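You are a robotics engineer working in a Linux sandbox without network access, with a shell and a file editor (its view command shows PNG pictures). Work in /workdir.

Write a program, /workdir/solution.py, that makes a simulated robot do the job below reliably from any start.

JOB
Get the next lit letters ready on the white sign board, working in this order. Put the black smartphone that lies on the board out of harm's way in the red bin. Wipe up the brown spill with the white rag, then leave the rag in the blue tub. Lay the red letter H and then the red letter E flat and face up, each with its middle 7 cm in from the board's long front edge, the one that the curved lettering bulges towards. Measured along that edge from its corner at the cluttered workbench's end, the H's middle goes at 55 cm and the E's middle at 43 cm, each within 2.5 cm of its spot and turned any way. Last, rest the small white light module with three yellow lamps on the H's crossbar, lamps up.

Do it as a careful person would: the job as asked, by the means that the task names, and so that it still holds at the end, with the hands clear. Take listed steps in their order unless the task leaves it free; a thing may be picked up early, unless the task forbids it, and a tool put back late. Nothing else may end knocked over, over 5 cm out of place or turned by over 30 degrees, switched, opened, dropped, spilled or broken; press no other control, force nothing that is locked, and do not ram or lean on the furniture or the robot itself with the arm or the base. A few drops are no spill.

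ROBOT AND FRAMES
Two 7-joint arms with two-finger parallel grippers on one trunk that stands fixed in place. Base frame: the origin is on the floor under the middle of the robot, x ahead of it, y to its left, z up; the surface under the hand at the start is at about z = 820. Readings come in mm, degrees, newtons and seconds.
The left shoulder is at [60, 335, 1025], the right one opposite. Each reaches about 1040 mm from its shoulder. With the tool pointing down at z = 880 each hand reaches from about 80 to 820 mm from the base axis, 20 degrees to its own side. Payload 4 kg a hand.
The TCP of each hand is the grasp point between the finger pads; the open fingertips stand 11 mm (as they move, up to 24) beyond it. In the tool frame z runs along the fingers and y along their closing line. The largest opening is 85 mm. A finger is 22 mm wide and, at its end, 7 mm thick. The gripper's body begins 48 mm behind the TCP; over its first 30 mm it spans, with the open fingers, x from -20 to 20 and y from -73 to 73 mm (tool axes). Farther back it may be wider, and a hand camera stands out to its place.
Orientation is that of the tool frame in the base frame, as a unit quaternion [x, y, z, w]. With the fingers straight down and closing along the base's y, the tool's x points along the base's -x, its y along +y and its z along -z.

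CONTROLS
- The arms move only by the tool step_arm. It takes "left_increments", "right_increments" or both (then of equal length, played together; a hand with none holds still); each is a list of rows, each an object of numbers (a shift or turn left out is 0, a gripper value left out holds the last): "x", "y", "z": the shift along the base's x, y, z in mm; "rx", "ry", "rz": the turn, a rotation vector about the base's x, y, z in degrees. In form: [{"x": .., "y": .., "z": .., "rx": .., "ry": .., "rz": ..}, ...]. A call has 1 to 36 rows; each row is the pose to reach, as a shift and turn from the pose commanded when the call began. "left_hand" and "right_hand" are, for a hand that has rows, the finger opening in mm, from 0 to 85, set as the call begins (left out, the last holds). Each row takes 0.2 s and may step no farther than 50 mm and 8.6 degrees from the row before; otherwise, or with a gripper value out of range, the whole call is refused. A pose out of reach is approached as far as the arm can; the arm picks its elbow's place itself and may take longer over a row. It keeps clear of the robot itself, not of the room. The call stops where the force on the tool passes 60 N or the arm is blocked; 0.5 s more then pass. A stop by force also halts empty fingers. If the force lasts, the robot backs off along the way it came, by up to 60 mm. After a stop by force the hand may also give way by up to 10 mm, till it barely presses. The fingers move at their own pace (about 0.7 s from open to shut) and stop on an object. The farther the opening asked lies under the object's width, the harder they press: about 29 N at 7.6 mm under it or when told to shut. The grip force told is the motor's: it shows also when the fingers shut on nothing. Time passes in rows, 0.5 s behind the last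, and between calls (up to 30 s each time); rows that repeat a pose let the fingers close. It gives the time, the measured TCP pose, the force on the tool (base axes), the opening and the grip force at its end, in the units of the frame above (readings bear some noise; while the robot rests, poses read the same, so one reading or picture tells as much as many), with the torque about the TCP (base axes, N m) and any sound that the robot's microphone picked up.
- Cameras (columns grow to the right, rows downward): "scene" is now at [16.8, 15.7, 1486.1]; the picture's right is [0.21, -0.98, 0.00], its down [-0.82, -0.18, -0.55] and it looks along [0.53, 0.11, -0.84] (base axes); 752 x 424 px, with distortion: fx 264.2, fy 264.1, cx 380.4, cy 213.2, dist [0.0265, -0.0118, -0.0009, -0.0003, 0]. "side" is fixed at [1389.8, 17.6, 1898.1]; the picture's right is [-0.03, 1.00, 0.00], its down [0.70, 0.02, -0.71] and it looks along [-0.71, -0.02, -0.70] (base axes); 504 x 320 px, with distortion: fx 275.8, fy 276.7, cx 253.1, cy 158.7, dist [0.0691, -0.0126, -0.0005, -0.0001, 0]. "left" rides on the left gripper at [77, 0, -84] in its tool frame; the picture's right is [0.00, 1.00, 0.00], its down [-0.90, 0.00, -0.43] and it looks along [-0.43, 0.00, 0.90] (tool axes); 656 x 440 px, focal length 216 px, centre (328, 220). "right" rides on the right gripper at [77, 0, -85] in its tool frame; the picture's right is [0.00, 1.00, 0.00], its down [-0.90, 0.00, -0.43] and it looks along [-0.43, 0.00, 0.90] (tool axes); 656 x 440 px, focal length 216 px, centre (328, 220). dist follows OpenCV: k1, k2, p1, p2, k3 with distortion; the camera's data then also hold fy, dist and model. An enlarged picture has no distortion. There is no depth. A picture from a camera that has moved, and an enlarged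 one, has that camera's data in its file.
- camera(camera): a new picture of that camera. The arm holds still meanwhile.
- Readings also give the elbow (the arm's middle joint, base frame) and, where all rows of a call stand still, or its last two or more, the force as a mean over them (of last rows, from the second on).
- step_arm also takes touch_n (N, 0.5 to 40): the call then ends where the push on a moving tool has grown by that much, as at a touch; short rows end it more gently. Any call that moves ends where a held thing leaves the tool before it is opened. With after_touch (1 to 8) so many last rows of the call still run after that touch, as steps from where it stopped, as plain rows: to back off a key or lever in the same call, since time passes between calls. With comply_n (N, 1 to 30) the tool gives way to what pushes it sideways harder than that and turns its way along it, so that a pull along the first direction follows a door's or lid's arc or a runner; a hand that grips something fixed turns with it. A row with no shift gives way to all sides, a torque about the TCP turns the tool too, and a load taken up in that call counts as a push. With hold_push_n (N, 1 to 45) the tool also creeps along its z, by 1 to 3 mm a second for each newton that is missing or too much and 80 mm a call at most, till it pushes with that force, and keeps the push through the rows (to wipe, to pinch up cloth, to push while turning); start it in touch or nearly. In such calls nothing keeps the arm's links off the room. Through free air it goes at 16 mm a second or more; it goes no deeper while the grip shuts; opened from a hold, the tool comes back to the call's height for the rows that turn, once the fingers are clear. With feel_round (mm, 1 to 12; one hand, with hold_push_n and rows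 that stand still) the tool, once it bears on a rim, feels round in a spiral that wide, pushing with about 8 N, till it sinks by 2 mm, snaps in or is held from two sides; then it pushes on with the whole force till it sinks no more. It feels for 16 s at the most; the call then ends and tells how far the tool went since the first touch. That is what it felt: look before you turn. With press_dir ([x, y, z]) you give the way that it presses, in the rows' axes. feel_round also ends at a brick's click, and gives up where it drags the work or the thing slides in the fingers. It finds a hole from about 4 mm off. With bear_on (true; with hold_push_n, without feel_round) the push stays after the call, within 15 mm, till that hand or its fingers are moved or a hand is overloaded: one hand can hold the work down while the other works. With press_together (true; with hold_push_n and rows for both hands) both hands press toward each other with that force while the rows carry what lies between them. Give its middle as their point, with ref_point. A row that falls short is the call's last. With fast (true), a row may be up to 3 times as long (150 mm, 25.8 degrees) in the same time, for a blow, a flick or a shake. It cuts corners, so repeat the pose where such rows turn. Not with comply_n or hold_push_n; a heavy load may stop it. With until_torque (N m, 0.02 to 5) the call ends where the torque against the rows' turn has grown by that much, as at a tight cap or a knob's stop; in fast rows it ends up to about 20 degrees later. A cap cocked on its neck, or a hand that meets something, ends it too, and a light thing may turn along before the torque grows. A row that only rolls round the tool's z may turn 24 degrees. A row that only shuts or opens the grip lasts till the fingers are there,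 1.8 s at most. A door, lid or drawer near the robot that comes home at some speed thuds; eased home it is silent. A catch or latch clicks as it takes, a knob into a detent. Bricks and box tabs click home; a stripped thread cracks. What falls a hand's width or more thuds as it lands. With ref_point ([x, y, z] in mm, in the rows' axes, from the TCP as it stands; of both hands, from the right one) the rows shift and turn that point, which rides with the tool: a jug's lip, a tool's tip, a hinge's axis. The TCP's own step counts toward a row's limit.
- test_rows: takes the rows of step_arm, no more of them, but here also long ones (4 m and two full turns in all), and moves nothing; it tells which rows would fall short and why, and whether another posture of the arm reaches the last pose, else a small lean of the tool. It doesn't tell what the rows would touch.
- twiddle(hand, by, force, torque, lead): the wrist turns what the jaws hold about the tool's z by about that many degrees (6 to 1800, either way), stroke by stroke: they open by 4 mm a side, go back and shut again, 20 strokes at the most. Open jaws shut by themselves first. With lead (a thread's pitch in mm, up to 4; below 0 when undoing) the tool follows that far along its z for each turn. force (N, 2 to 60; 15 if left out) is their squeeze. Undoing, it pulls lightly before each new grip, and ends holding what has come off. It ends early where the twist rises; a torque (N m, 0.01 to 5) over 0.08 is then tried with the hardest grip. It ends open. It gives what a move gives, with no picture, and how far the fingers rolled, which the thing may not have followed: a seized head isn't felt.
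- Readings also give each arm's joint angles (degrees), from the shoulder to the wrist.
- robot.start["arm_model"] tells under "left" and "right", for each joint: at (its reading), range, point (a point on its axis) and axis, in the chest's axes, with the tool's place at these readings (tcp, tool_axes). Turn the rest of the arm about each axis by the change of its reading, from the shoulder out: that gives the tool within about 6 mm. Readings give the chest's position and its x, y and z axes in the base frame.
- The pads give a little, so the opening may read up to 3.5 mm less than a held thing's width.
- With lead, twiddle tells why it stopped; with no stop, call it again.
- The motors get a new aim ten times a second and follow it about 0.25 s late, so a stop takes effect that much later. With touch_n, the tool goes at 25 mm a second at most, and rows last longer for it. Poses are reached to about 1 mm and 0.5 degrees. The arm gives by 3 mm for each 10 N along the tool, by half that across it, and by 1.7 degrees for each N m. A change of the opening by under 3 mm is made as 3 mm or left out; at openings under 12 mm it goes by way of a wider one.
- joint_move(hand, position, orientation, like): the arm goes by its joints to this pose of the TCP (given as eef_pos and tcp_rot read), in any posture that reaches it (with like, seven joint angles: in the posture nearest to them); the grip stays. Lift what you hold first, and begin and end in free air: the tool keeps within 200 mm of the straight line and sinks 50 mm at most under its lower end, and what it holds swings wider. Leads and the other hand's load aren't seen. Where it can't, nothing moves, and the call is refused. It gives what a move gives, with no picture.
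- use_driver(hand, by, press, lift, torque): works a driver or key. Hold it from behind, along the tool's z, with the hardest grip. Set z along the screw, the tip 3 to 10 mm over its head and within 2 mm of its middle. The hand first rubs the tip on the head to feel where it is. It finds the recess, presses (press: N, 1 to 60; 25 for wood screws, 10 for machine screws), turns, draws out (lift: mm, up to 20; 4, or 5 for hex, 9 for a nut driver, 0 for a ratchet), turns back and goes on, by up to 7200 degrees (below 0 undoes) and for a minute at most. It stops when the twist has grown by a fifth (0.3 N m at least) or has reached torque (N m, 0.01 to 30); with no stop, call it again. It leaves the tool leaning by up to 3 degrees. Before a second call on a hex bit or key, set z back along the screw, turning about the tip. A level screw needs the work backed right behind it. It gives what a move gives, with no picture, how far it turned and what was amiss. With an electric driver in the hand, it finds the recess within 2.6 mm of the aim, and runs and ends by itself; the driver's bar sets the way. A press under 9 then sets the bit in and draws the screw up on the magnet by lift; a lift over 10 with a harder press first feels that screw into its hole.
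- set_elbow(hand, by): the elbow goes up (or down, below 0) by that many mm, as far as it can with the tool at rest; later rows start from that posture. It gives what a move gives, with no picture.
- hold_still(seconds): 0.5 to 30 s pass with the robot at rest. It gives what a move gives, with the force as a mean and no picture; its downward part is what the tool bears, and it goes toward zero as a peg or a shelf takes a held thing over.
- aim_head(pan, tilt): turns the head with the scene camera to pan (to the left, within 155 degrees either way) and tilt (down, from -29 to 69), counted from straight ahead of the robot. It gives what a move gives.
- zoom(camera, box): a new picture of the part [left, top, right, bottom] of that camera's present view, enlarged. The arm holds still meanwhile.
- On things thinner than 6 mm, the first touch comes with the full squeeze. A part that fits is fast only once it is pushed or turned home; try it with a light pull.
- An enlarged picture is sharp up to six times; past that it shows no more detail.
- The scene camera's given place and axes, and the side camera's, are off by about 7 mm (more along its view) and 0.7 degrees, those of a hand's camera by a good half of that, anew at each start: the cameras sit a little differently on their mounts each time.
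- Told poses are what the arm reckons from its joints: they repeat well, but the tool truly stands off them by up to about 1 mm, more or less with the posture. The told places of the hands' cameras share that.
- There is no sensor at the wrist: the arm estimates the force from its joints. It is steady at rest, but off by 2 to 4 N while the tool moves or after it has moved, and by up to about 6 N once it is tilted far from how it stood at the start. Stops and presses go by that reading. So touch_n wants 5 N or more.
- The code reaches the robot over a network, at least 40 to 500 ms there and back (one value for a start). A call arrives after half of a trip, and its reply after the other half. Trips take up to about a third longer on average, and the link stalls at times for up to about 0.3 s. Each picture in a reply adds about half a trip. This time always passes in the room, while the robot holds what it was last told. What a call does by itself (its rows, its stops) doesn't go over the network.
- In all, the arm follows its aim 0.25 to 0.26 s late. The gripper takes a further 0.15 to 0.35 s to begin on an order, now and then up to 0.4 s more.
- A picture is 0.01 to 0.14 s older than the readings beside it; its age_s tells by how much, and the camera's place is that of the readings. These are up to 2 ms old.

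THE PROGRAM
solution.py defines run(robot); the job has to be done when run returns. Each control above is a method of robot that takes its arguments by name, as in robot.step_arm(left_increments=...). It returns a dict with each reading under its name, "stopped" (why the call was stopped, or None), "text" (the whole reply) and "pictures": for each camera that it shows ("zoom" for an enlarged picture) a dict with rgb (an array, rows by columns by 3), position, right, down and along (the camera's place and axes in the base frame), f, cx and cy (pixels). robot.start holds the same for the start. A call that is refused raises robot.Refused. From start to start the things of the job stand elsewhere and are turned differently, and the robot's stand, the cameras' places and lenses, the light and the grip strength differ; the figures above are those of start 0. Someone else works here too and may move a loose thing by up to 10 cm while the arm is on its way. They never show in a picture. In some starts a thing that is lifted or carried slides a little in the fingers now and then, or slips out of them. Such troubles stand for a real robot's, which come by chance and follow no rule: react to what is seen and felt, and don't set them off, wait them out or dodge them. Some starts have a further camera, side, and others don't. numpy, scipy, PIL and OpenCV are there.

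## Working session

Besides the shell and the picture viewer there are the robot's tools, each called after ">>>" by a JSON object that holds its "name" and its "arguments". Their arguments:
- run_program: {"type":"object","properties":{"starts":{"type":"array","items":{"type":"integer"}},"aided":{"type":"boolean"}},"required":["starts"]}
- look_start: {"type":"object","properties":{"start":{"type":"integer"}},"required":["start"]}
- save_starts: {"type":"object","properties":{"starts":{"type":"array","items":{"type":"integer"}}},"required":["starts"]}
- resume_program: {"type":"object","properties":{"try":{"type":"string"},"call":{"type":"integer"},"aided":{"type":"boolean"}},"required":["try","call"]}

Start 0 reads:
clock: 0.0
left_eef_pos: [370.3, 397.9, 1186.3]
left_tcp_rot: [-0.001, 1.0, 0.0, 0.0]
left_contact_force: [0.0, 0.0, 0.0]
left_torque: [0.0, 0.0, 0.0]
left_opening: 85.2
left_grasp_force: 0.1
left_joint angles: [-2.4, 0.7, 10.4, 80.1, -0.2, 99.2, -167.3]
left_elbow: [66.0, 335.8, 1446.0]
right_eef_pos: [374.9, 23.0, 1136.0]
right_tcp_rot: [-0.001, 1.0, -0.003, 0.001]
right_contact_force: [0.0, 0.0, 0.0]
right_torque: [0.0, 0.0, 0.0]
right_opening: 85.2
right_grasp_force: 0.0
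right_joint angles: [49.9, 22.4, 2.9, 61.8, -0.8, 95.9, 132.8]
right_elbow: [167.0, -210.2, 1414.0]
chest position: [-0.1, 0.2, 1024.8]
chest axes: [[1.0, -0.0002, 0.0], [0.0002, 1.0, 0.0], [0.0, 0.0, 1.0]]
head pan, tilt: [12.2, 56.9]
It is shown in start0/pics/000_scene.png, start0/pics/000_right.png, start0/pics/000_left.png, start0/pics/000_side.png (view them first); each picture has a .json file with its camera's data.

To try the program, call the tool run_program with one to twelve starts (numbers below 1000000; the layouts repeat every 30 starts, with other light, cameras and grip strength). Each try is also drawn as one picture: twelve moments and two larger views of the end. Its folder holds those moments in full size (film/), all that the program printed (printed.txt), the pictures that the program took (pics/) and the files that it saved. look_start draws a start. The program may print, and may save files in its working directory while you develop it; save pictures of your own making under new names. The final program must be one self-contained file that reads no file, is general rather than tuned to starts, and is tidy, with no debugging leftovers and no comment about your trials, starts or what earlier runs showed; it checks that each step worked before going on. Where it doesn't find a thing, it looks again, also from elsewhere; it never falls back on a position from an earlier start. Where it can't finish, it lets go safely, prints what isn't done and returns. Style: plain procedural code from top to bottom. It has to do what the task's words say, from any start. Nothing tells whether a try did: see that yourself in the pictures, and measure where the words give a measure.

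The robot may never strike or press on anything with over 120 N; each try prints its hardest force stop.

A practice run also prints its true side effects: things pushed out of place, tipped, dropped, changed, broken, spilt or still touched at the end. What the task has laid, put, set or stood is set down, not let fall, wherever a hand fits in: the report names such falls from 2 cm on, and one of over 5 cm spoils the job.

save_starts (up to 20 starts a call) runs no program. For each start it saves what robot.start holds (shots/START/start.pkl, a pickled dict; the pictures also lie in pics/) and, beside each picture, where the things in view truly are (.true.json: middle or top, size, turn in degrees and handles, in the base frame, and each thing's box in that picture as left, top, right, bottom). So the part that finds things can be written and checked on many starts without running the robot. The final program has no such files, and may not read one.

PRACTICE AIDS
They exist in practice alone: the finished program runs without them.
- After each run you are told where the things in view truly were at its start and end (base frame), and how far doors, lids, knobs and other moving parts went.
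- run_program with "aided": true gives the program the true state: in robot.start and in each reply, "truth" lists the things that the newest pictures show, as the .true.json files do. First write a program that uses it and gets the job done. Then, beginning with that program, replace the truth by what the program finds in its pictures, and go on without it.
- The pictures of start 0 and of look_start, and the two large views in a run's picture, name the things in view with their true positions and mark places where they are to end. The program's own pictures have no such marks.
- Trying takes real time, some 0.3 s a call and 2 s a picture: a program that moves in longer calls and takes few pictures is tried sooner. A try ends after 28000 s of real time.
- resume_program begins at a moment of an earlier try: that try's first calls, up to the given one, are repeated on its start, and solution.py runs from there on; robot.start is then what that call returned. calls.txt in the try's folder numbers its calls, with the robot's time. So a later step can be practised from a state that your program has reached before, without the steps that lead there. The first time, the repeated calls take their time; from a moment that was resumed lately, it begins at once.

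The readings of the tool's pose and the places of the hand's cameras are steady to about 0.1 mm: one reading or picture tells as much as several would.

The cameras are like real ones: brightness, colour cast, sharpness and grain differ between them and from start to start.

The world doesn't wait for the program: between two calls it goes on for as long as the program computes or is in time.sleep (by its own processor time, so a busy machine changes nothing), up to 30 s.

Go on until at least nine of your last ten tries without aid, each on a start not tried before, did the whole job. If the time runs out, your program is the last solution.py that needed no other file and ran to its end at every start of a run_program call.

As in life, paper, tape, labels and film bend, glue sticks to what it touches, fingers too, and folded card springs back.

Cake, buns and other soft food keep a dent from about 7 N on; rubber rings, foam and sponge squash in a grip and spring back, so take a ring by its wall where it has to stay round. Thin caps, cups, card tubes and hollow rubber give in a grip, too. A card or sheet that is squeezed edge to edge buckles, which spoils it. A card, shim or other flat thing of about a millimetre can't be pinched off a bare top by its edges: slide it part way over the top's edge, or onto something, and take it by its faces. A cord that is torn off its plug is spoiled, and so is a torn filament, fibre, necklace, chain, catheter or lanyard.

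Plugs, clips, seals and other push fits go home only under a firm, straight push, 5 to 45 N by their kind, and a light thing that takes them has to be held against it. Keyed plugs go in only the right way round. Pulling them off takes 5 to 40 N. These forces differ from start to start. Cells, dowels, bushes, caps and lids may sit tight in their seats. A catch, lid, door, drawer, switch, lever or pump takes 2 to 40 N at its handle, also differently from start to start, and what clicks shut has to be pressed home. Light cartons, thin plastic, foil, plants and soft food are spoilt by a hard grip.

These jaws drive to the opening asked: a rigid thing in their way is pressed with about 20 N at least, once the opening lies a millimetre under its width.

```bash
cd /workdir; ls -laR . | head -50; nproc; free -g; python3 -c "import cv2, scipy, numpy; print(cv2.__version__, scipy.__version__, numpy.__version__)"; cat start0/pics/*.json
```

```text
.:
total 16
drwxr-xr-x  4 agent agent 4096 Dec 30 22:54 .
drwxr-xr-x 22 root  root  4096 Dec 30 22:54 ..
drwxr-xr-x  2 agent agent 4096 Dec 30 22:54 pics
drwxr-xr-x  3 agent agent 4096 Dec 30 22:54 start0

./pics:
total 8
drwxr-xr-x 2 agent agent 4096 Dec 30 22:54 .
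drwxr-xr-x 4 agent agent 4096 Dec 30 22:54 ..

./start0:
total 12
drwxr-xr-x 3 agent agent 4096 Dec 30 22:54 .
drwxr-xr-x 4 agent agent 4096 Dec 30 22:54 ..
drwxr-xr-x 2 agent agent 4096 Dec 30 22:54 pics

./start0/pics:
total 1568
drwxr-xr-x 2 agent agent   4096 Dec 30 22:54 .
drwxr-xr-x 3 agent agent   4096 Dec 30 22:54 ..
-rw-r--r-- 1 agent agent    193 Jan  1  1970 000_left.json
-rw-r--r-- 1 agent agent 414424 Jan  1  1970 000_left.png
-rw-r--r-- 1 agent agent    193 Jan  1  1970 000_right.json
-rw-r--r-- 1 agent agent 401275 Jan  1  1970 000_right.png
-rw-r--r-- 1 agent agent    274 Jan  1  1970 000_scene.json
-rw-r--r-- 1 agent agent 508928 Jan  1  1970 000_scene.png
-rw-r--r-- 1 agent agent    274 Jan  1  1970 000_side.json
-rw-r--r-- 1 agent agent 245907 Jan  1  1970 000_side.png
2
               total        used        free      shared  buff/cache   available
Mem:               3           0           3           0           0           3
Swap:              0           0           0
4.12.0 1.16.1 2.3.5
{"position": [294.7, 398.2, 1270.4], "right": [-0.0005, 1.0, 0.0001], "down": [0.9028, 0.0004, 0.4301], "along": [0.4301, 0.0004, -0.9028], "f": 215.9, "cx": 328.0, "cy": 220.0, "age_s": 0.109}{"position": [297.6, 23.6, 1220.3], "right": [-0.001, 1.0, -0.0044], "down": [0.9021, 0.0027, 0.4316], "along": [0.4316, -0.0036, -0.9021], "f": 215.9, "cx": 328.0, "cy": 220.0, "age_s": 0.123}{"position": [16.8, 15.7, 1486.1], "right": [0.2107, -0.9775, 0.0], "down": [-0.8193, -0.1766, -0.5455], "along": [0.5332, 0.1149, -0.8381], "f": 264.2, "cx": 380.4, "cy": 213.2, "fy": 264.1, "dist": [0.0265, -0.0118, -0.0009, -0.0003, 0], "model": "radial", "age_s": 0.127}{"position": [1389.8, 17.6, 1898.1], "right": [-0.0268, 0.9996, 0.0], "down": [0.7047, 0.0189, -0.7093], "along":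 [-0.709, -0.019, -0.7049], "f": 275.8, "cx": 253.1, "cy": 158.7, "fy": 276.7, "dist": [0.0691, -0.0126, -0.0005, -0.0001, 0], "model": "radial", "age_s": 0.123}
```

View /workdir/start0/pics/000_scene.png

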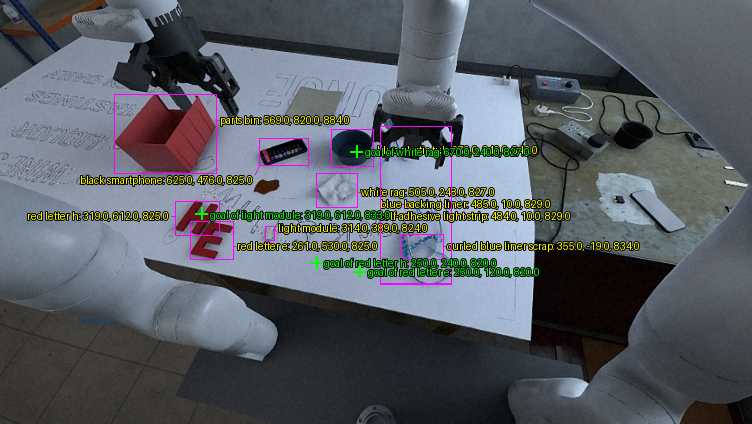

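View /workdir/start0/pics/000_right.png

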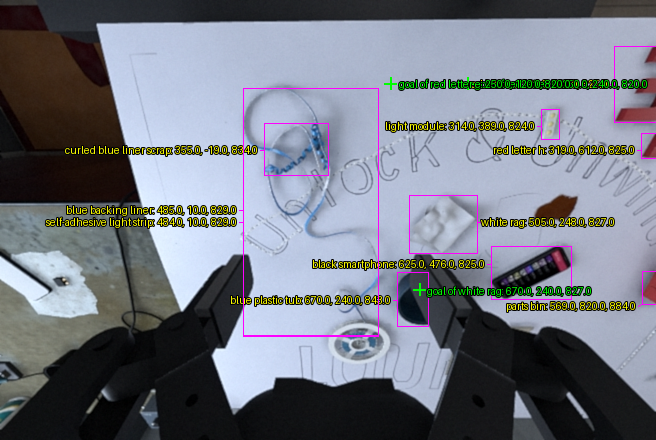

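View /workdir/start0/pics/000_left.png

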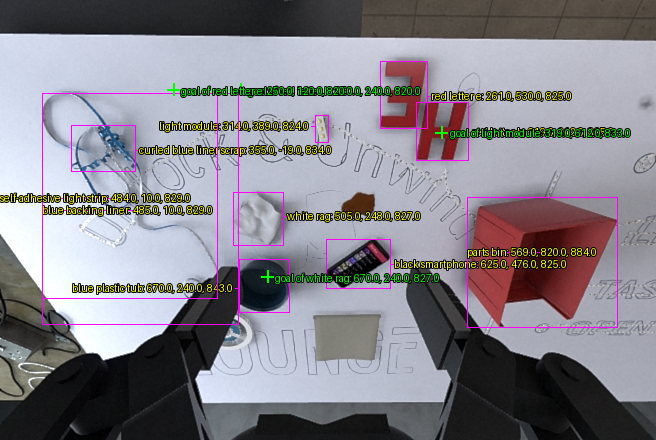

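View /workdir/start0/pics/000_side.png

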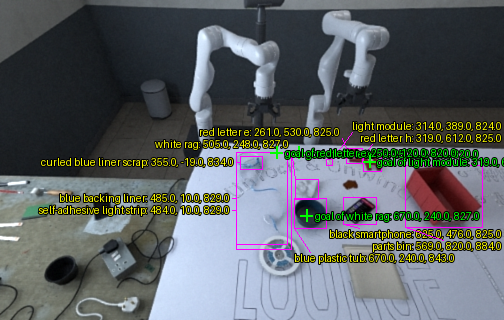

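>>> {"name": "save_starts", "arguments": {"starts": [0,1,2,3,4,5,6,7,8,9,10,11,12,13,14,15,16,17,18,19]}}

```text
shots/0: start.pkl, pics/000_scene.true.json, pics/000_right.true.json, pics/000_left.true.json, pics/000_side.true.json
shots/1: start.pkl, pics/000_scene.true.json, pics/000_right.true.json, pics/000_left.true.json, pics/000_side.true.json
shots/2: start.pkl, pics/000_scene.true.json, pics/000_right.true.json, pics/000_left.true.json, pics/000_side.true.json
shots/3: start.pkl, pics/000_scene.true.json, pics/000_right.true.json, pics/000_left.true.json, pics/000_side.true.json
shots/4: start.pkl, pics/000_scene.true.json, pics/000_right.true.json, pics/000_left.true.json, pics/000_side.true.json
shots/5: start.pkl, pics/000_scene.true.json, pics/000_right.true.json, pics/000_left.true.json, pics/000_side.true.json
shots/6: start.pkl, pics/000_scene.true.json, pics/000_right.true.json, pics/000_left.true.json, pics/000_side.true.json
shots/7: start.pkl, pics/000_scene.true.json, pics/000_right.true.json, pics/000_left.true.json, pics/000_side.true.json
shots/8: start.pkl, pics/000_scene.true.json, pics/000_right.true.json, pics/000_left.true.json, pics/000_side.true.json
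shots/9: start.pkl, pics/000_scene.true.json, pics/000_right.true.json, pics/000_left.true.json, pics/000_side.true.json
shots/10: start.pkl, pics/000_scene.true.json, pics/000_right.true.json, pics/000_left.true.json, pics/000_side.true.json
shots/11: start.pkl, pics/000_scene.true.json, pics/000_right.true.json, pics/000_left.true.json, pics/000_side.true.json
shots/12: start.pkl, pics/000_scene.true.json, pics/000_right.true.json, pics/000_left.true.json, pics/000_side.true.json
shots/13: start.pkl, pics/000_scene.true.json, pics/000_right.true.json, pics/000_left.true.json, pics/000_side.true.json
shots/14: start.pkl, pics/000_scene.true.json, pics/000_right.true.json, pics/000_left.true.json, pics/000_side.true.json
shots/15: start.pkl, pics/000_scene.true.json, pics/000_right.true.json, pics/000_left.true.json, pics/000_side.true.json
shots/16: start.pkl, pics/000_scene.true.json, pics/000_right.true.json, pics/000_left.true.json, pics/000_side.true.json
shots/17: start.pkl, pics/000_scene.true.json, pics/000_right.true.json, pics/000_left.true.json, pics/000_side.true.json
shots/18: start.pkl, pics/000_scene.true.json, pics/000_right.true.json, pics/000_left.true.json, pics/000_side.true.json
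shots/19: start.pkl, pics/000_scene.true.json, pics/000_right.true.json, pics/000_left.true.json, pics/000_side.true.json
```

```bash
cd /workdir; ls -R shots/0; cat shots/0/pics/000_scene.true.json; echo; cat shots/0/pics/000_left.true.json; python3 -c "
import pickle
s=pickle.load(open('shots/0/start.pkl','rb'))
for k,v in s.items():
    if k=='pictures':
        for c,p in v.items(): print(c,{a:(b if a!='rgb' else b.shape) for a,b in p.items()})
    else: print(k,v)
"
```

```text
shots/0:
pics
start.pkl

shots/0/pics:
000_left.json
000_left.png
000_left.true.json
000_right.json
000_right.png
000_right.true.json
000_scene.json
000_scene.png
000_scene.true.json
000_side.json
000_side.png
000_side.true.json
{"time_s": 0.0, "things": [{"name": "black smartphone", "centre": [625.0, 476.0, 825.0], "size": [74.0, 154.0, 10.0], "yaw": 41.0, "tilt": 0, "foot_top_z": [820.0, 829.0], "box": [259, 138, 308, 165]}, {"name": "parts bin", "centre": [569.0, 820.0, 884.0], "size": [150.0, 235.0, 125.0], "yaw": 100.0, "tilt": 0, "foot_top_z": [821.0, 946.0], "handles": [[682.0, 839.0, 886.0]], "box": [114, 94, 216, 173]}, {"name": "white rag", "centre": [505.0, 248.0, 827.0], "corners": [[568.0, 267.0, 822.0], [479.0, 304.0, 840.0], [437.0, 243.0, 822.0], [540.0, 191.0, 821.0]], "top_z": 846.0, "own_corners": [[437.0, 243.0, 822.0], [458.0, 218.0, 821.0], [540.0, 191.0, 821.0], [508.0, 189.0, 827.0]], "lies_open": 0.52, "box": [316, 173, 357, 207]}, {"name": "blue plastic tub", "centre": [670.0, 240.0, 843.0], "size": [140.0, 136.0, 47.0], "yaw": -90.0, "tilt": 0, "foot_top_z": [820.0, 867.0], "box": [331, 129, 373, 166]}, {"name": "red letter h", "centre": [319.0, 612.0, 825.0], "size": [70.0, 100.0, 10.0], "yaw": -90.0, "tilt": 0, "foot_top_z": [820.0, 830.0], "box": [175, 201, 219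, 235]}, {"name": "sign board", "top": [590.0, 300.0, 820.0], "size": [1200.0, 780.0], "yaw": -90.0}, {"name": "red letter e", "centre": [261.0, 530.0, 825.0], "size": [65.0, 100.0, 10.0], "yaw": -90.0, "tilt": 0, "foot_top_z": [820.0, 830.0], "box": [190, 221, 233, 259]}, {"name": "light module", "centre": [314.0, 389.0, 824.0], "size": [44.0, 15.0, 5.0], "yaw": -167.0, "tilt": 3, "foot_top_z": [820.0, 827.0], "box": [265, 226, 274, 240]}, {"name": "curled blue liner scrap", "centre": [355.0, -19.0, 834.0], "corners": [[388.0, -92.0, 837.0], [376.0, 21.0, 829.0], [310.0, 0.0, 831.0], [385.0, -92.0, 838.0]], "top_z": 852.0, "own_corners": [[388.0, -92.0, 837.0], [385.0, 11.0, 829.0], [389.0, 13.0, 827.0], [388.0, -87.0, 837.0]], "lies_open": 0.66, "box": [401, 234, 443, 259]}, {"name": "blue backing liner", "centre": [485.0, 10.0, 829.0], "corners": [[830.0, 146.0, 829.0], [830.0, 146.0, 829.0], [262.0, -42.0, 821.0], [300.0, -118.0, 821.0]], "top_z": 850.0, "own_corners": [[412.0, 21.0, 826.0], [830.0, 146.0, 823.0], [830.0, 146.0, 829.0], [411.0, 17.0, 822.0]], "lies_open": 0.99, "box": [380, 126, 451, 284]}, {"name": "self-adhesive light strip", "centre": [484.0, 10.0, 829.0], "corners": [[831.0, 145.0, 829.0], [831.0, 145.0, 829.0], [262.0, -43.0, 821.0], [301.0, -118.0, 821.0]], "top_z": 849.0, "own_corners": [[452.0, 5.0, 821.0], [831.0, 145.0, 823.0], [831.0, 145.0, 829.0], [451.0, 0.0, 821.0]], "lies_open": 0.98, "box": [380, 126, 451, 283]}]}
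{"time_s": 0.0, "things": [{"name": "black smartphone", "centre": [625.0, 476.0, 825.0], "size": [74.0, 154.0, 10.0], "yaw": 41.0, "tilt": 0, "foot_top_z": [820.0, 829.0], "box": [326, 239, 390, 288]}, {"name": "parts bin", "centre": [569.0, 820.0, 884.0], "size": [150.0, 235.0, 125.0], "yaw": 100.0, "tilt": 0, "foot_top_z": [821.0, 946.0], "handles": [[682.0, 839.0, 886.0]], "box": [467, 197, 617, 327]}, {"name": "white rag", "centre": [505.0, 248.0, 827.0], "corners": [[568.0, 267.0, 822.0], [479.0, 304.0, 840.0], [437.0, 243.0, 822.0], [540.0, 191.0, 821.0]], "top_z": 846.0, "own_corners": [[437.0, 243.0, 822.0], [458.0, 218.0, 821.0], [540.0, 191.0, 821.0], [508.0, 189.0, 827.0]], "lies_open": 0.52, "box": [233, 192, 283, 245]}, {"name": "blue plastic tub", "centre": [670.0, 240.0, 843.0], "size": [140.0, 136.0, 47.0], "yaw": -90.0, "tilt": 0, "foot_top_z": [820.0, 867.0], "box": [239, 259, 289, 312]}, {"name": "red letter h", "centre": [319.0, 612.0, 825.0], "size": [70.0, 100.0, 10.0], "yaw": -90.0, "tilt": 0, "foot_top_z": [820.0, 830.0], "box": [416, 102, 468, 160]}, {"name": "sign board", "top": [590.0, 300.0, 820.0], "size": [1200.0, 780.0], "yaw": -90.0}, {"name": "red letter e", "centre": [261.0, 530.0, 825.0], "size": [65.0, 100.0, 10.0], "yaw": -90.0, "tilt": 0, "foot_top_z": [820.0, 830.0], "box": [380, 61, 427, 128]}, {"name": "light module", "centre": [314.0, 389.0, 824.0], "size": [44.0, 15.0, 5.0], "yaw": -167.0, "tilt": 3, "foot_top_z": [820.0, 827.0], "box": [315, 115, 328, 142]}, {"name": "curled blue liner scrap", "centre": [355.0, -19.0, 834.0], "corners": [[388.0, -92.0, 837.0], [376.0, 21.0, 829.0], [310.0, 0.0, 831.0], [385.0, -92.0, 838.0]], "top_z": 852.0, "own_corners": [[388.0, -92.0, 837.0], [385.0, 11.0, 829.0], [389.0, 13.0, 827.0], [388.0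, -87.0, 837.0]], "lies_open": 0.66, "box": [71, 125, 135, 171]}, {"name": "blue backing liner", "centre": [485.0, 10.0, 829.0], "corners": [[830.0, 146.0, 829.0], [830.0, 146.0, 829.0], [262.0, -42.0, 821.0], [300.0, -118.0, 821.0]], "top_z": 850.0, "own_corners": [[412.0, 21.0, 826.0], [830.0, 146.0, 823.0], [830.0, 146.0, 829.0], [411.0, 17.0, 822.0]], "lies_open": 0.99, "box": [42, 93, 238, 324]}, {"name": "self-adhesive light strip", "centre": [484.0, 10.0, 829.0], "corners": [[831.0, 145.0, 829.0], [831.0, 145.0, 829.0], [262.0, -43.0, 821.0], [301.0, -118.0, 821.0]], "top_z": 849.0, "own_corners": [[452.0, 5.0, 821.0], [831.0, 145.0, 823.0], [831.0, 145.0, 829.0], [451.0, 0.0, 821.0]], "lies_open": 0.98, "box": [42, 93, 217, 298]}]}stopped None
text clock: 0.0
left_eef_pos: [370.3, 397.9, 1186.3]
left_tcp_rot: [-0.001, 1.0, 0.0, 0.0]
left_contact_force: [0.0, 0.0, 0.0]
left_torque: [0.0, 0.0, 0.0]
left_opening: 85.2
left_grasp_force: 0.1
left_joint angles: [-2.4, 0.7, 10.4, 80.1, -0.2, 99.2, -167.3]
left_elbow: [66.0, 335.8, 1446.0]
right_eef_pos: [374.9, 23.0, 1136.0]
right_tcp_rot: [-0.001, 1.0, -0.003, 0.001]
right_contact_force: [0.0, 0.0, 0.0]
right_torque: [0.0, 0.0, 0.0]
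right_opening: 85.2
right_grasp_force: 0.0
right_joint angles: [49.9, 22.4, 2.9, 61.8, -0.8, 95.9, 132.8]
right_elbow: [167.0, -210.2, 1414.0]
chest position: [-0.1, 0.2, 1024.8]
chest axes: [[1.0, -0.0002, 0.0], [0.0002, 1.0, 0.0], [0.0, 0.0, 1.0]]
head pan, tilt: [12.2, 56.9]
clock 0.0
left_eef_pos [370.3, 397.9, 1186.3]
left_tcp_rot [-0.001, 1.0, 0.0, 0.0]
left_contact_force [0.0, 0.0, 0.0]
left_torque [0.0, 0.0, 0.0]
left_opening 85.2
left_grasp_force 0.1
left_joint angles [-2.4, 0.7, 10.4, 80.1, -0.2, 99.2, -167.3]
left_elbow [66.0, 335.8, 1446.0]
right_eef_pos [374.9, 23.0, 1136.0]
right_tcp_rot [-0.001, 1.0, -0.003, 0.001]
right_contact_force [0.0, 0.0, 0.0]
right_torque [0.0, 0.0, 0.0]
right_opening 85.2
right_grasp_force 0.0
right_joint angles [49.9, 22.4, 2.9, 61.8, -0.8, 95.9, 132.8]
right_elbow [167.0, -210.2, 1414.0]
chest position [-0.1, 0.2, 1024.8]
chest axes [[1.0, -0.0002, 0.0], [0.0002, 1.0, 0.0], [0.0, 0.0, 1.0]]
head pan, tilt [12.2, 56.9]
scene {'position': array([  16.8,   15.7, 1486.1]), 'right': array([ 0.2107, -0.9775,  0.    ]), 'down': array([-0.8193, -0.1766, -0.5455]), 'along': array([ 0.5332,  0.1149, -0.8381]), 'f': 264.2, 'cx': 380.4, 'cy': 213.2, 'fy': 264.1, 'dist': array([ 0.0265, -0.0118, -0.0009, -0.0003,  0.    ]), 'model': 'radial', 'age_s': 0.127, 'rgb': (424, 752, 3)}
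right {'position': array([ 297.6,   23.6, 1220.3]), 'right': array([-0.001 ,  1.    , -0.0044]), 'down': array([0.9021, 0.0027, 0.4316]), 'along': array([ 0.4316, -0.0036, -0.9021]), 'f': 215.9, 'cx': 328.0, 'cy': 220.0, 'age_s': 0.123, 'rgb': (440, 656, 3)}
left {'position': array([ 294.7,  398.2, 1270.4]), 'right': array([-5.e-04,  1.e+00,  1.e-04]), 'down': array([9.028e-01, 4.000e-04, 4.301e-01]), 'along': array([ 4.301e-01,  4.000e-04, -9.028e-01]), 'f': 215.9, 'cx': 328.0, 'cy': 220.0, 'age_s': 0.109, 'rgb': (440, 656, 3)}
side {'position': array([1389.8,   17.6, 1898.1]), 'right': array([-0.0268,  0.9996,  0.    ]), 'down': array([ 0.7047,  0.0189, -0.7093]), 'along': array([-0.709 , -0.019 , -0.7049]), 'f': 275.8, 'cx': 253.1, 'cy': 158.7, 'fy': 276.7, 'dist': array([ 0.0691, -0.0126, -0.0005, -0.0001,  0.    ]), 'model': 'radial', 'age_s': 0.123, 'rgb': (320, 504, 3)}
arm_model {'left': {'at': [-2.42, 0.71, 10.43, 80.12, -0.15, 99.17, -167.29], 'range': [[-175.0, 175.0], [-126.0, 126.0], [-175.0, 175.0], [2.0, 145.0], [-175.0, 175.0], [-117.0, 117.0], [-175.0, 175.0]], 'point': [[60.0, 330.0, -128.4], [59.8, 335.4, 0.0], [62.1, 341.8, 210.4], [66.1, 335.7, 420.7], [268.1, 375.2, 454.0], [370.1, 398.2, 470.9], [370.3, 398.0, 303.4]], 'axis': [[0.0, 0.0, -1.0], [-0.0423, 0.9991, 0.0], [0.0123, 0.0005, 0.9999], [-0.2223, 0.975, 0.0022], [0.9625, 0.2191, 0.1597], [-0.2219, 0.9751, -0.0004], [0.0004, -0.0003, -1.0]], 'slides': [False, False, False, False, False, False, False], 'tcp': [370.3, 398.0, 161.4], 'tool_axes': [[-1.0, -0.002, -0.0004], [-0.002, 1.0, -0.0003], [0.0004, -0.0003, -1.0]]}, 'right': {'at': [49.95, 22.41, 2.86, 61.8, -0.82, 95.94, 132.75], 'range': [[-175.0, 175.0], [-126.0, 126.0], [-175.0, 175.0], [2.0, 145.0], [-175.0, 175.0], [-117.0, 117.0],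 [-175.0, 175.0]], 'point': [[60.0, -330.0, -128.4], [64.1, -333.5, 0.0], [120.6, -276.2, 194.5], [167.5, -210.5, 388.9], [303.2, -53.5, 409.9], [374.3, 24.3, 420.6], [374.6, 23.6, 253.2]], 'axis': [[0.0, 0.0, 1.0], [-0.7654, 0.6435, 0.0], [-0.2453, -0.2918, -0.9245], [-0.7348, 0.678, -0.019], [-0.6732, -0.7325, -0.1014], [-0.736, 0.677, -0.0048], [-0.0021, 0.0048, 1.0]], 'slides': [False, False, False, False, False, False, False], 'tcp': [374.9, 22.9, 111.1], 'tool_axes': [[-1.0, -0.0025, -0.0021], [-0.0025, 1.0, -0.0048], [0.0021, -0.0048, -1.0]]}}
```

```bash
cd /workdir; mkdir -p dev; cat > dev/summ.py <<'E'
import pickle, json, glob, sys, numpy as np
from PIL import Image
for n in sorted(int(p.split('/')[1]) for p in glob.glob('shots/*')):
    s=pickle.load(open(f'shots/{n}/start.pkl','rb'))
    th={}
    for f in glob.glob(f'shots/{n}/pics/*.true.json'):
        for t in json.load(open(f))['things']: th[t['name']]=t
    print(n, s['left_eef_pos'], s['right_eef_pos'], s['head pan, tilt'], list(s['pictures']))
    for k in sorted(th):
        t=th[k]
        print('    ',k, t.get('centre',t.get('top')), t.get('size'), t.get('yaw'), t.get('tilt'), t.get('foot_top_z',t.get('top_z')))
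E
python3 dev/summ.py | grep -v -e liner -e strip
```

```text
0 [370.3, 397.9, 1186.3] [374.9, 23.0, 1136.0] [12.2, 56.9] ['scene', 'right', 'left', 'side']
     black smartphone [625.0, 476.0, 825.0] [74.0, 154.0, 10.0] 41.0 0 [820.0, 829.0]
     blue plastic tub [670.0, 240.0, 843.0] [140.0, 136.0, 47.0] -90.0 0 [820.0, 867.0]
     light module [314.0, 389.0, 824.0] [44.0, 15.0, 5.0] -167.0 3 [820.0, 827.0]
     parts bin [569.0, 820.0, 884.0] [150.0, 235.0, 125.0] 100.0 0 [821.0, 946.0]
     red letter e [261.0, 530.0, 825.0] [65.0, 100.0, 10.0] -90.0 0 [820.0, 830.0]
     red letter h [319.0, 612.0, 825.0] [70.0, 100.0, 10.0] -90.0 0 [820.0, 830.0]
     sign board [590.0, 300.0, 820.0] [1200.0, 780.0] -90.0 None None
     white rag [505.0, 248.0, 827.0] None None None 846.0
1 [449.0, 470.4, 1136.2] [375.9, 4.9, 1136.1] [14.2, 58.7] ['scene', 'right', 'left', 'side']
     black smartphone [642.0, 385.0, 825.0] [74.0, 154.0, 10.0] 86.0 0 [820.0, 829.0]
     blue plastic tub [670.0, 240.0, 843.0] [140.0, 136.0, 47.0] -90.0 0 [820.0, 867.0]
     light module [331.0, 581.0, 822.0] [44.0, 15.0, 5.0] -5.0 0 [820.0, 825.0]
     parts bin [682.0, 753.0, 882.0] [150.0, 235.0, 125.0] 128.0 0 [820.0, 945.0]
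     red letter e [237.0, 381.0, 825.0] [65.0, 100.0, 10.0] -90.0 0 [820.0, 830.0]
     red letter h [272.0, 676.0, 825.0] [70.0, 100.0, 10.0] -90.0 0 [820.0, 830.0]
     sign board [590.0, 300.0, 820.0] [1200.0, 780.0] -90.0 None None
     white rag [505.0, 248.0, 827.0] None None None 846.0
2 [330.4, 431.2, 1208.4] [370.1, 69.6, 1136.1] [12.4, 49.8] ['scene', 'right', 'left', 'side']
     black smartphone [699.0, 496.0, 825.0] [74.0, 154.0, 10.0] -118.0 0 [820.0, 829.0]
     blue plastic tub [728.0, 342.0, 843.0] [140.0, 136.0, 47.0] 90.0 0 [820.0, 867.0]
     light module [557.0, 382.0, 822.0] [44.0, 15.0, 5.0] -55.0 0 [820.0, 825.0]
     parts bin [637.0, 738.0, 882.0] [150.0, 235.0, 125.0] 130.0 0 [820.0, 945.0]
     red letter e [298.0, 468.0, 825.0] [65.0, 100.0, 10.0] -90.0 0 [820.0, 830.0]
     red letter h [319.0, 645.0, 825.0] [70.0, 100.0, 10.0] -90.0 0 [820.0, 830.0]
     sign board [640.0, 350.0, 820.0] [1200.0, 780.0] -90.0 None None
     white rag [555.0, 298.0, 827.0] None None None 846.0
3 [368.8, 507.1, 1136.0] [375.9, 6.2, 1225.0] [12.1, 59.6] ['scene', 'right', 'left', 'side']
     black smartphone [702.0, 438.0, 825.0] [74.0, 154.0, 10.0] 34.0 0 [820.0, 829.0]
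     blue plastic tub [670.0, 240.0, 843.0] [140.0, 136.0, 47.0] -90.0 0 [820.0, 867.0]
     light module [319.0, 490.0, 822.0] [44.0, 15.0, 5.0] 118.0 0 [820.0, 825.0]
     parts bin [628.0, 725.0, 882.0] [150.0, 235.0, 125.0] -38.0 0 [820.0, 945.0]
     red letter e [226.0, 428.0, 825.0] [65.0, 100.0, 10.0] -90.0 0 [820.0, 830.0]
     red letter h [280.0, 671.0, 825.0] [70.0, 100.0, 10.0] -90.0 0 [820.0, 830.0]
     sign board [590.0, 300.0, 820.0] [1200.0, 780.0] -90.0 None None
     white rag [505.0, 248.0, 827.0] None None None 846.0
4 [305.2, 449.7, 1135.9] [375.3, 31.4, 1136.1] [15.1, 55.1] ['scene', 'right', 'left', 'side']
     black smartphone [697.0, 455.0, 825.0] [74.0, 154.0, 10.0] -111.0 0 [820.0, 829.0]
     blue plastic tub [656.0, 286.0, 843.0] [140.0, 136.0, 47.0] -173.0 0 [820.0, 867.0]
     light module [391.0, 222.0, 822.0] [44.0, 15.0, 5.0] -38.0 0 [820.0, 825.0]
     parts bin [511.0, 724.0, 883.0] [150.0, 235.0, 125.0] -136.0 0 [820.0, 947.0]
     red letter e [240.0, 571.0, 825.0] [65.0, 100.0, 10.0] -90.0 0 [820.0, 830.0]
     red letter h [267.0, 843.0, 825.0] [70.0, 100.0, 10.0] -90.0 0 [820.0, 830.0]
     sign board [590.0, 350.0, 820.0] [1200.0, 780.0] -90.0 None None
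     white rag [505.0, 298.0, 827.0] None None None 846.0
5 [378.3, 390.0, 1189.9] [374.2, 41.3, 1136.6] [9.9, 55.5] ['scene', 'right', 'left', 'side']
     black smartphone [680.0, 368.0, 825.0] [74.0, 154.0, 10.0] -153.0 0 [820.0, 829.0]
     blue plastic tub [670.0, 140.0, 843.0] [140.0, 136.0, 47.0] -90.0 0 [820.0, 867.0]
     light module [238.0, 273.0, 822.0] [44.0, 15.0, 5.0] 96.0 0 [820.0, 825.0]
     parts bin [698.0, 730.0, 883.0] [150.0, 235.0, 125.0] -44.0 0 [820.0, 947.0]
     red letter e [251.0, 424.0, 825.0] [65.0, 100.0, 10.0] -90.0 0 [820.0, 830.0]
     red letter h [279.0, 505.0, 825.0] [70.0, 100.0, 10.0] -90.0 0 [820.0, 830.0]
     sign board [590.0, 200.0, 820.0] [1200.0, 780.0] -90.0 None None
     white rag [505.0, 148.0, 827.0] None None None 846.0
6 [297.9, 454.5, 1197.3] [370.0, 66.0, 1135.9] [10.8, 53.9] ['scene', 'right', 'left', 'side']
     black smartphone [681.0, 372.0, 825.0] [74.0, 154.0, 10.0] -13.0 0 [820.0, 829.0]
     blue plastic tub [670.0, 190.0, 843.0] [140.0, 136.0, 47.0] -90.0 0 [820.0, 867.0]
     light module [335.0, 534.0, 822.0] [44.0, 15.0, 5.0] 91.0 0 [820.0, 825.0]
     parts bin [602.0, 655.0, 882.0] [150.0, 235.0, 125.0] -11.0 0 [820.0, 945.0]
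     red letter e [253.0, 432.0, 825.0] [65.0, 100.0, 10.0] -90.0 0 [820.0, 830.0]
     red letter h [292.0, 679.0, 825.0] [70.0, 100.0, 10.0] -90.0 0 [820.0, 830.0]
     sign board [590.0, 250.0, 820.0] [1200.0, 780.0] -90.0 None None
     white rag [505.0, 198.0, 827.0] None None None 846.0
7 [370.0, 505.7, 1136.2] [376.1, 12.9, 1136.1] [9.3, 55.6] ['scene', 'right', 'left', 'side']
     black smartphone [623.0, 336.0, 825.0] [74.0, 154.0, 10.0] -114.0 0 [820.0, 829.0]
     blue plastic tub [678.0, 163.0, 843.0] [140.0, 136.0, 47.0] 100.0 0 [820.0, 867.0]
     light module [412.0, 304.0, 822.0] [44.0, 15.0, 5.0] 73.0 0 [820.0, 825.0]
     parts bin [639.0, 766.0, 884.0] [150.0, 235.0, 125.0] 150.0 1 [820.0, 947.0]
     red letter e [224.0, 427.0, 825.0] [65.0, 100.0, 10.0] -90.0 0 [820.0, 830.0]
     red letter h [241.0, 632.0, 825.0] [70.0, 100.0, 10.0] -90.0 0 [820.0, 830.0]
     sign board [590.0, 200.0, 820.0] [1200.0, 780.0] -90.0 None None
     white rag [505.0, 148.0, 827.0] None None None 846.0
8 [336.3, 426.7, 1188.6] [376.2, 11.8, 1228.5] [14.2, 54.4] ['scene', 'right', 'left', 'side']
     black smartphone [649.0, 462.0, 825.0] [74.0, 154.0, 10.0] -88.0 0 [820.0, 829.0]
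     blue plastic tub [674.0, 309.0, 843.0] [140.0, 136.0, 47.0] 39.0 0 [820.0, 867.0]
     light module [423.0, 359.0, 822.0] [44.0, 15.0, 5.0] 61.0 0 [820.0, 825.0]
     parts bin [682.0, 745.0, 882.0] [150.0, 235.0, 125.0] 154.0 0 [820.0, 945.0]
     red letter e [259.0, 431.0, 826.0] [65.0, 100.0, 10.0] -90.0 1 [820.0, 831.0]
     red letter h [278.0, 708.0, 825.0] [70.0, 100.0, 10.0] -90.0 0 [820.0, 830.0]
     sign board [590.0, 300.0, 820.0] [1200.0, 780.0] -90.0 None None
     white rag [505.0, 248.0, 827.0] None None None 846.0
9 [349.9, 415.6, 1187.9] [375.8, 15.0, 1224.2] [8.6, 54.2] ['scene', 'right', 'left', 'side']
     black smartphone [648.0, 576.0, 825.0] [74.0, 154.0, 10.0] 102.0 0 [820.0, 829.0]
     blue plastic tub [670.0, 290.0, 843.0] [140.0, 136.0, 47.0] -90.0 0 [820.0, 867.0]
     light module [272.0, 548.0, 822.0] [44.0, 15.0, 5.0] -29.0 0 [820.0, 825.0]
     parts bin [696.0, 845.0, 883.0] [150.0, 235.0, 125.0] -22.0 0 [820.0, 947.0]
     red letter e [221.0, 414.0, 825.0] [65.0, 100.0, 10.0] -90.0 0 [820.0, 830.0]
     red letter h [243.0, 647.0, 825.0] [70.0, 100.0, 10.0] -90.0 0 [820.0, 830.0]
     sign board [590.0, 350.0, 820.0] [1200.0, 780.0] -90.0 None None
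     white rag [505.0, 298.0, 827.0] None None None 846.0
10 [372.6, 504.1, 1136.1] [455.2, 63.6, 1136.2] [15.5, 52.4] ['scene', 'right', 'left', 'side']
     black smartphone [660.0, 557.0, 825.0] [74.0, 154.0, 10.0] 120.0 0 [820.0, 829.0]
     blue plastic tub [644.0, 319.0, 843.0] [140.0, 136.0, 47.0] 96.0 0 [820.0, 867.0]
     light module [201.0, 454.0, 822.0] [44.0, 15.0, 5.0] -44.0 0 [820.0, 825.0]
     parts bin [877.0, 750.0, 882.0] [150.0, 235.0, 125.0] -20.0 0 [820.0, 945.0]
     red letter e [250.0, 526.0, 825.0] [65.0, 100.0, 10.0] -90.0 0 [820.0, 830.0]
     red letter h [276.0, 733.0, 825.0] [70.0, 100.0, 10.0] -90.0 0 [820.0, 830.0]
     sign board [590.0, 300.0, 820.0] [1200.0, 780.0] -90.0 None None
     white rag [505.0, 248.0, 827.0] None None None 846.0
11 [362.5, 405.0, 1187.3] [374.3, 38.2, 1135.9] [12.1, 58.1] ['scene', 'right', 'left', 'side']
     black smartphone [642.0, 477.0, 825.0] [74.0, 154.0, 10.0] -112.0 0 [820.0, 829.0]
     blue plastic tub [610.0, 194.0, 843.0] [140.0, 136.0, 47.0] 11.0 0 [820.0, 867.0]
     light module [349.0, 365.0, 822.0] [44.0, 15.0, 5.0] 121.0 0 [820.0, 825.0]
     parts bin [637.0, 752.0, 883.0] [150.0, 235.0, 125.0] -64.0 0 [820.0, 947.0]
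     red letter e [203.0, 454.0, 825.0] [65.0, 100.0, 10.0] -90.0 0 [820.0, 830.0]
     red letter h [240.0, 732.0, 825.0] [70.0, 100.0, 10.0] -90.0 0 [820.0, 830.0]
     sign board [540.0, 250.0, 820.0] [1200.0, 780.0] -90.0 None None
     white rag [455.0, 198.0, 827.0] None None None 846.0
12 [415.8, 469.0, 1136.2] [455.5, 59.7, 1136.3] [10.5, 54.4] ['scene', 'right', 'left', 'side']
     black smartphone [664.0, 565.0, 825.0] [74.0, 154.0, 10.0] 177.0 0 [820.0, 829.0]
     blue plastic tub [704.0, 353.0, 843.0] [140.0, 136.0, 47.0] 12.0 0 [820.0, 867.0]
     light module [584.0, 439.0, 822.0] [44.0, 15.0, 5.0] -153.0 0 [820.0, 825.0]
     parts bin [477.0, 719.0, 884.0] [150.0, 235.0, 125.0] 75.0 1 [820.0, 947.0]
     red letter e [220.0, 672.0, 825.0] [65.0, 100.0, 10.0] -90.0 0 [820.0, 830.0]
     red letter h [260.0, 756.0, 825.0] [70.0, 100.0, 10.0] -90.0 0 [820.0, 830.0]
     sign board [590.0, 350.0, 820.0] [1200.0, 780.0] -90.0 None None
     white rag [505.0, 298.0, 827.0] None None None 846.0
13 [364.9, 402.8, 1171.8] [457.0, 49.9, 1160.3] [12.7, 54.5] ['scene', 'right', 'left', 'side']
     black smartphone [665.0, 470.0, 825.0] [74.0, 154.0, 10.0] 4.0 0 [820.0, 829.0]
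     blue plastic tub [670.0, 290.0, 843.0] [140.0, 136.0, 47.0] -90.0 0 [820.0, 867.0]
     light module [318.0, 618.0, 822.0] [44.0, 15.0, 5.0] -9.0 0 [820.0, 825.0]
     parts bin [557.0, 792.0, 883.0] [150.0, 235.0, 125.0] -164.0 0 [820.0, 947.0]
     red letter e [229.0, 566.0, 825.0] [65.0, 100.0, 10.0] -90.0 0 [820.0, 830.0]
     red letter h [279.0, 753.0, 825.0] [70.0, 100.0, 10.0] -90.0 0 [820.0, 830.0]
     sign board [590.0, 350.0, 820.0] [1200.0, 780.0] -90.0 None None
     white rag [505.0, 298.0, 827.0] None None None 846.0
14 [309.7, 446.6, 1223.5] [370.8, 64.2, 1135.8] [10.8, 53.1] ['scene', 'right', 'left', 'side']
     black smartphone [621.0, 427.0, 825.0] [74.0, 154.0, 10.0] -73.0 0 [820.0, 829.0]
     blue plastic tub [661.0, 193.0, 843.0] [140.0, 136.0, 47.0] 96.0 0 [820.0, 867.0]
     light module [426.0, 273.0, 822.0] [44.0, 15.0, 5.0] 172.0 0 [820.0, 825.0]
     parts bin [525.0, 614.0, 883.0] [150.0, 235.0, 125.0] -105.0 0 [820.0, 947.0]
     red letter e [242.0, 497.0, 825.0] [65.0, 100.0, 10.0] -90.0 0 [820.0, 830.0]
     red letter h [297.0, 640.0, 825.0] [70.0, 100.0, 10.0] -90.0 0 [820.0, 830.0]
     sign board [590.0, 250.0, 820.0] [1200.0, 780.0] -90.0 None None
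     white rag [505.0, 198.0, 827.0] None None None 846.0
15 [313.9, 207.1, 1238.5] [457.5, -43.4, 1157.7] [9.1, 44.7] ['scene', 'right', 'left', 'side']
     black smartphone [717.0, 274.0, 825.0] [74.0, 154.0, 10.0] -120.0 0 [820.0, 829.0]
     blue plastic tub [732.0, 74.0, 843.0] [140.0, 136.0, 47.0] -173.0 0 [820.0, 867.0]
     light module [241.0, 177.0, 822.0] [44.0, 15.0, 5.0] -116.0 0 [820.0, 825.0]
     parts bin [937.0, 580.0, 882.0] [150.0, 235.0, 125.0] 111.0 0 [820.0, 945.0]
     red letter e [288.0, 256.0, 825.0] [65.0, 100.0, 10.0] -90.0 0 [820.0, 830.0]
     red letter h [347.0, 514.0, 825.0] [70.0, 100.0, 10.0] -90.0 0 [820.0, 830.0]
     sign board [640.0, 150.0, 820.0] [1200.0, 780.0] -90.0 None None
     white rag [555.0, 98.0, 827.0] None None None 846.0
16 [318.7, 440.3, 1172.1] [375.6, 31.4, 1135.8] [8.6, 49.5] ['scene', 'right', 'left', 'side']
     black smartphone [613.0, 315.0, 825.0] [74.0, 154.0, 10.0] 102.0 0 [820.0, 829.0]
     blue plastic tub [666.0, 154.0, 843.0] [140.0, 136.0, 47.0] 98.0 0 [820.0, 867.0]
     light module [499.0, 462.0, 822.0] [44.0, 15.0, 5.0] 142.0 0 [820.0, 825.0]
     parts bin [657.0, 695.0, 882.0] [150.0, 235.0, 125.0] 96.0 0 [820.0, 945.0]
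     red letter e [256.0, 307.0, 826.0] [65.0, 100.0, 10.0] -90.0 1 [820.0, 831.0]
     red letter h [280.0, 567.0, 825.0] [70.0, 100.0, 10.0] -90.0 0 [820.0, 830.0]
     sign board [590.0, 200.0, 820.0] [1200.0, 780.0] -90.0 None None
     white rag [505.0, 148.0, 827.0] None None None 846.0
17 [360.7, 406.8, 1209.8] [376.0, -18.9, 1240.3] [6.7, 57.2] ['scene', 'right', 'left', 'side']
     black smartphone [474.0, 452.0, 825.0] [74.0, 154.0, 10.0] 70.0 0 [820.0, 829.0]
     blue plastic tub [620.0, 90.0, 843.0] [140.0, 136.0, 47.0] -90.0 0 [820.0, 867.0]
     light module [298.0, 234.0, 822.0] [44.0, 15.0, 5.0] -49.0 0 [820.0, 825.0]
     parts bin [801.0, 643.0, 883.0] [150.0, 235.0, 125.0] -106.0 0 [820.0, 946.0]
     red letter e [199.0, 206.0, 826.0] [65.0, 100.0, 10.0] -90.0 1 [820.0, 831.0]
     red letter h [249.0, 357.0, 826.0] [70.0, 100.0, 10.0] -90.0 1 [820.0, 831.0]
     sign board [540.0, 150.0, 820.0] [1200.0, 780.0] -90.0 None None
     white rag [455.0, 98.0, 827.0] None None None 846.0
18 [371.1, 505.3, 1135.9] [370.3, 64.7, 1166.9] [8.4, 49.6] ['scene', 'right', 'left', 'side']
     black smartphone [670.0, 344.0, 825.0] [74.0, 154.0, 10.0] 23.0 0 [820.0, 829.0]
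     blue plastic tub [670.0, 140.0, 843.0] [140.0, 136.0, 47.0] -90.0 0 [820.0, 867.0]
     light module [381.0, 497.0, 823.0] [44.0, 15.0, 5.0] -158.0 2 [820.0, 827.0]
     parts bin [758.0, 695.0, 883.0] [150.0, 235.0, 125.0] -166.0 0 [820.0, 947.0]
     red letter e [244.0, 415.0, 825.0] [65.0, 100.0, 10.0] -90.0 0 [820.0, 830.0]
     red letter h [297.0, 661.0, 825.0] [70.0, 100.0, 10.0] -90.0 0 [820.0, 830.0]
     sign board [590.0, 200.0, 820.0] [1200.0, 780.0] -90.0 None None
     white rag [505.0, 148.0, 827.0] None None None 846.0
19 [417.4, 419.5, 1136.3] [375.5, 17.9, 1174.3] [8.6, 53.8] ['scene', 'right', 'left', 'side']
     black smartphone [734.0, 317.0, 825.0] [74.0, 154.0, 10.0] -176.0 0 [820.0, 829.0]
     blue plastic tub [655.0, 137.0, 843.0] [140.0, 136.0, 47.0] -79.0 0 [820.0, 867.0]
     light module [390.0, 164.0, 822.0] [44.0, 15.0, 5.0] -176.0 0 [820.0, 825.0]
     parts bin [736.0, 665.0, 883.0] [150.0, 235.0, 125.0] 160.0 0 [820.0, 946.0]
     red letter e [262.0, 448.0, 825.0] [65.0, 100.0, 10.0] -90.0 0 [820.0, 830.0]
     red letter h [278.0, 560.0, 825.0] [70.0, 100.0, 10.0] -90.0 0 [820.0, 830.0]
     sign board [590.0, 200.0, 820.0] [1200.0, 780.0] -90.0 None None
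     white rag [505.0, 148.0, 827.0] None None None 846.0
```

```bash
cd /workdir; cat > dev/mont.py <<'E'
import pickle, sys, numpy as np, cv2
cam=sys.argv[1]; ns=[int(a) for a in sys.argv[3:]]
ims=[]
for n in ns:
    s=pickle.load(open(f'shots/{n}/start.pkl','rb'))
    im=s['pictures'][cam]['rgb'][:,:,::-1].copy()
    cv2.putText(im,str(n),(5,25),0,0.9,(0,255,0),2)
    ims.append(im)
while len(ims)%2: ims.append(ims[0]*0)
cv2.imwrite(sys.argv[2],np.vstack([np.hstack(ims[i:i+2]) for i in range(0,len(ims),2)]))
E
python3 dev/mont.py scene dev/m1.png 0 1 2 3 4 5; python3 dev/mont.py left dev/m2.png 0 1 2 3 4 5
```

```text
(no output)
```

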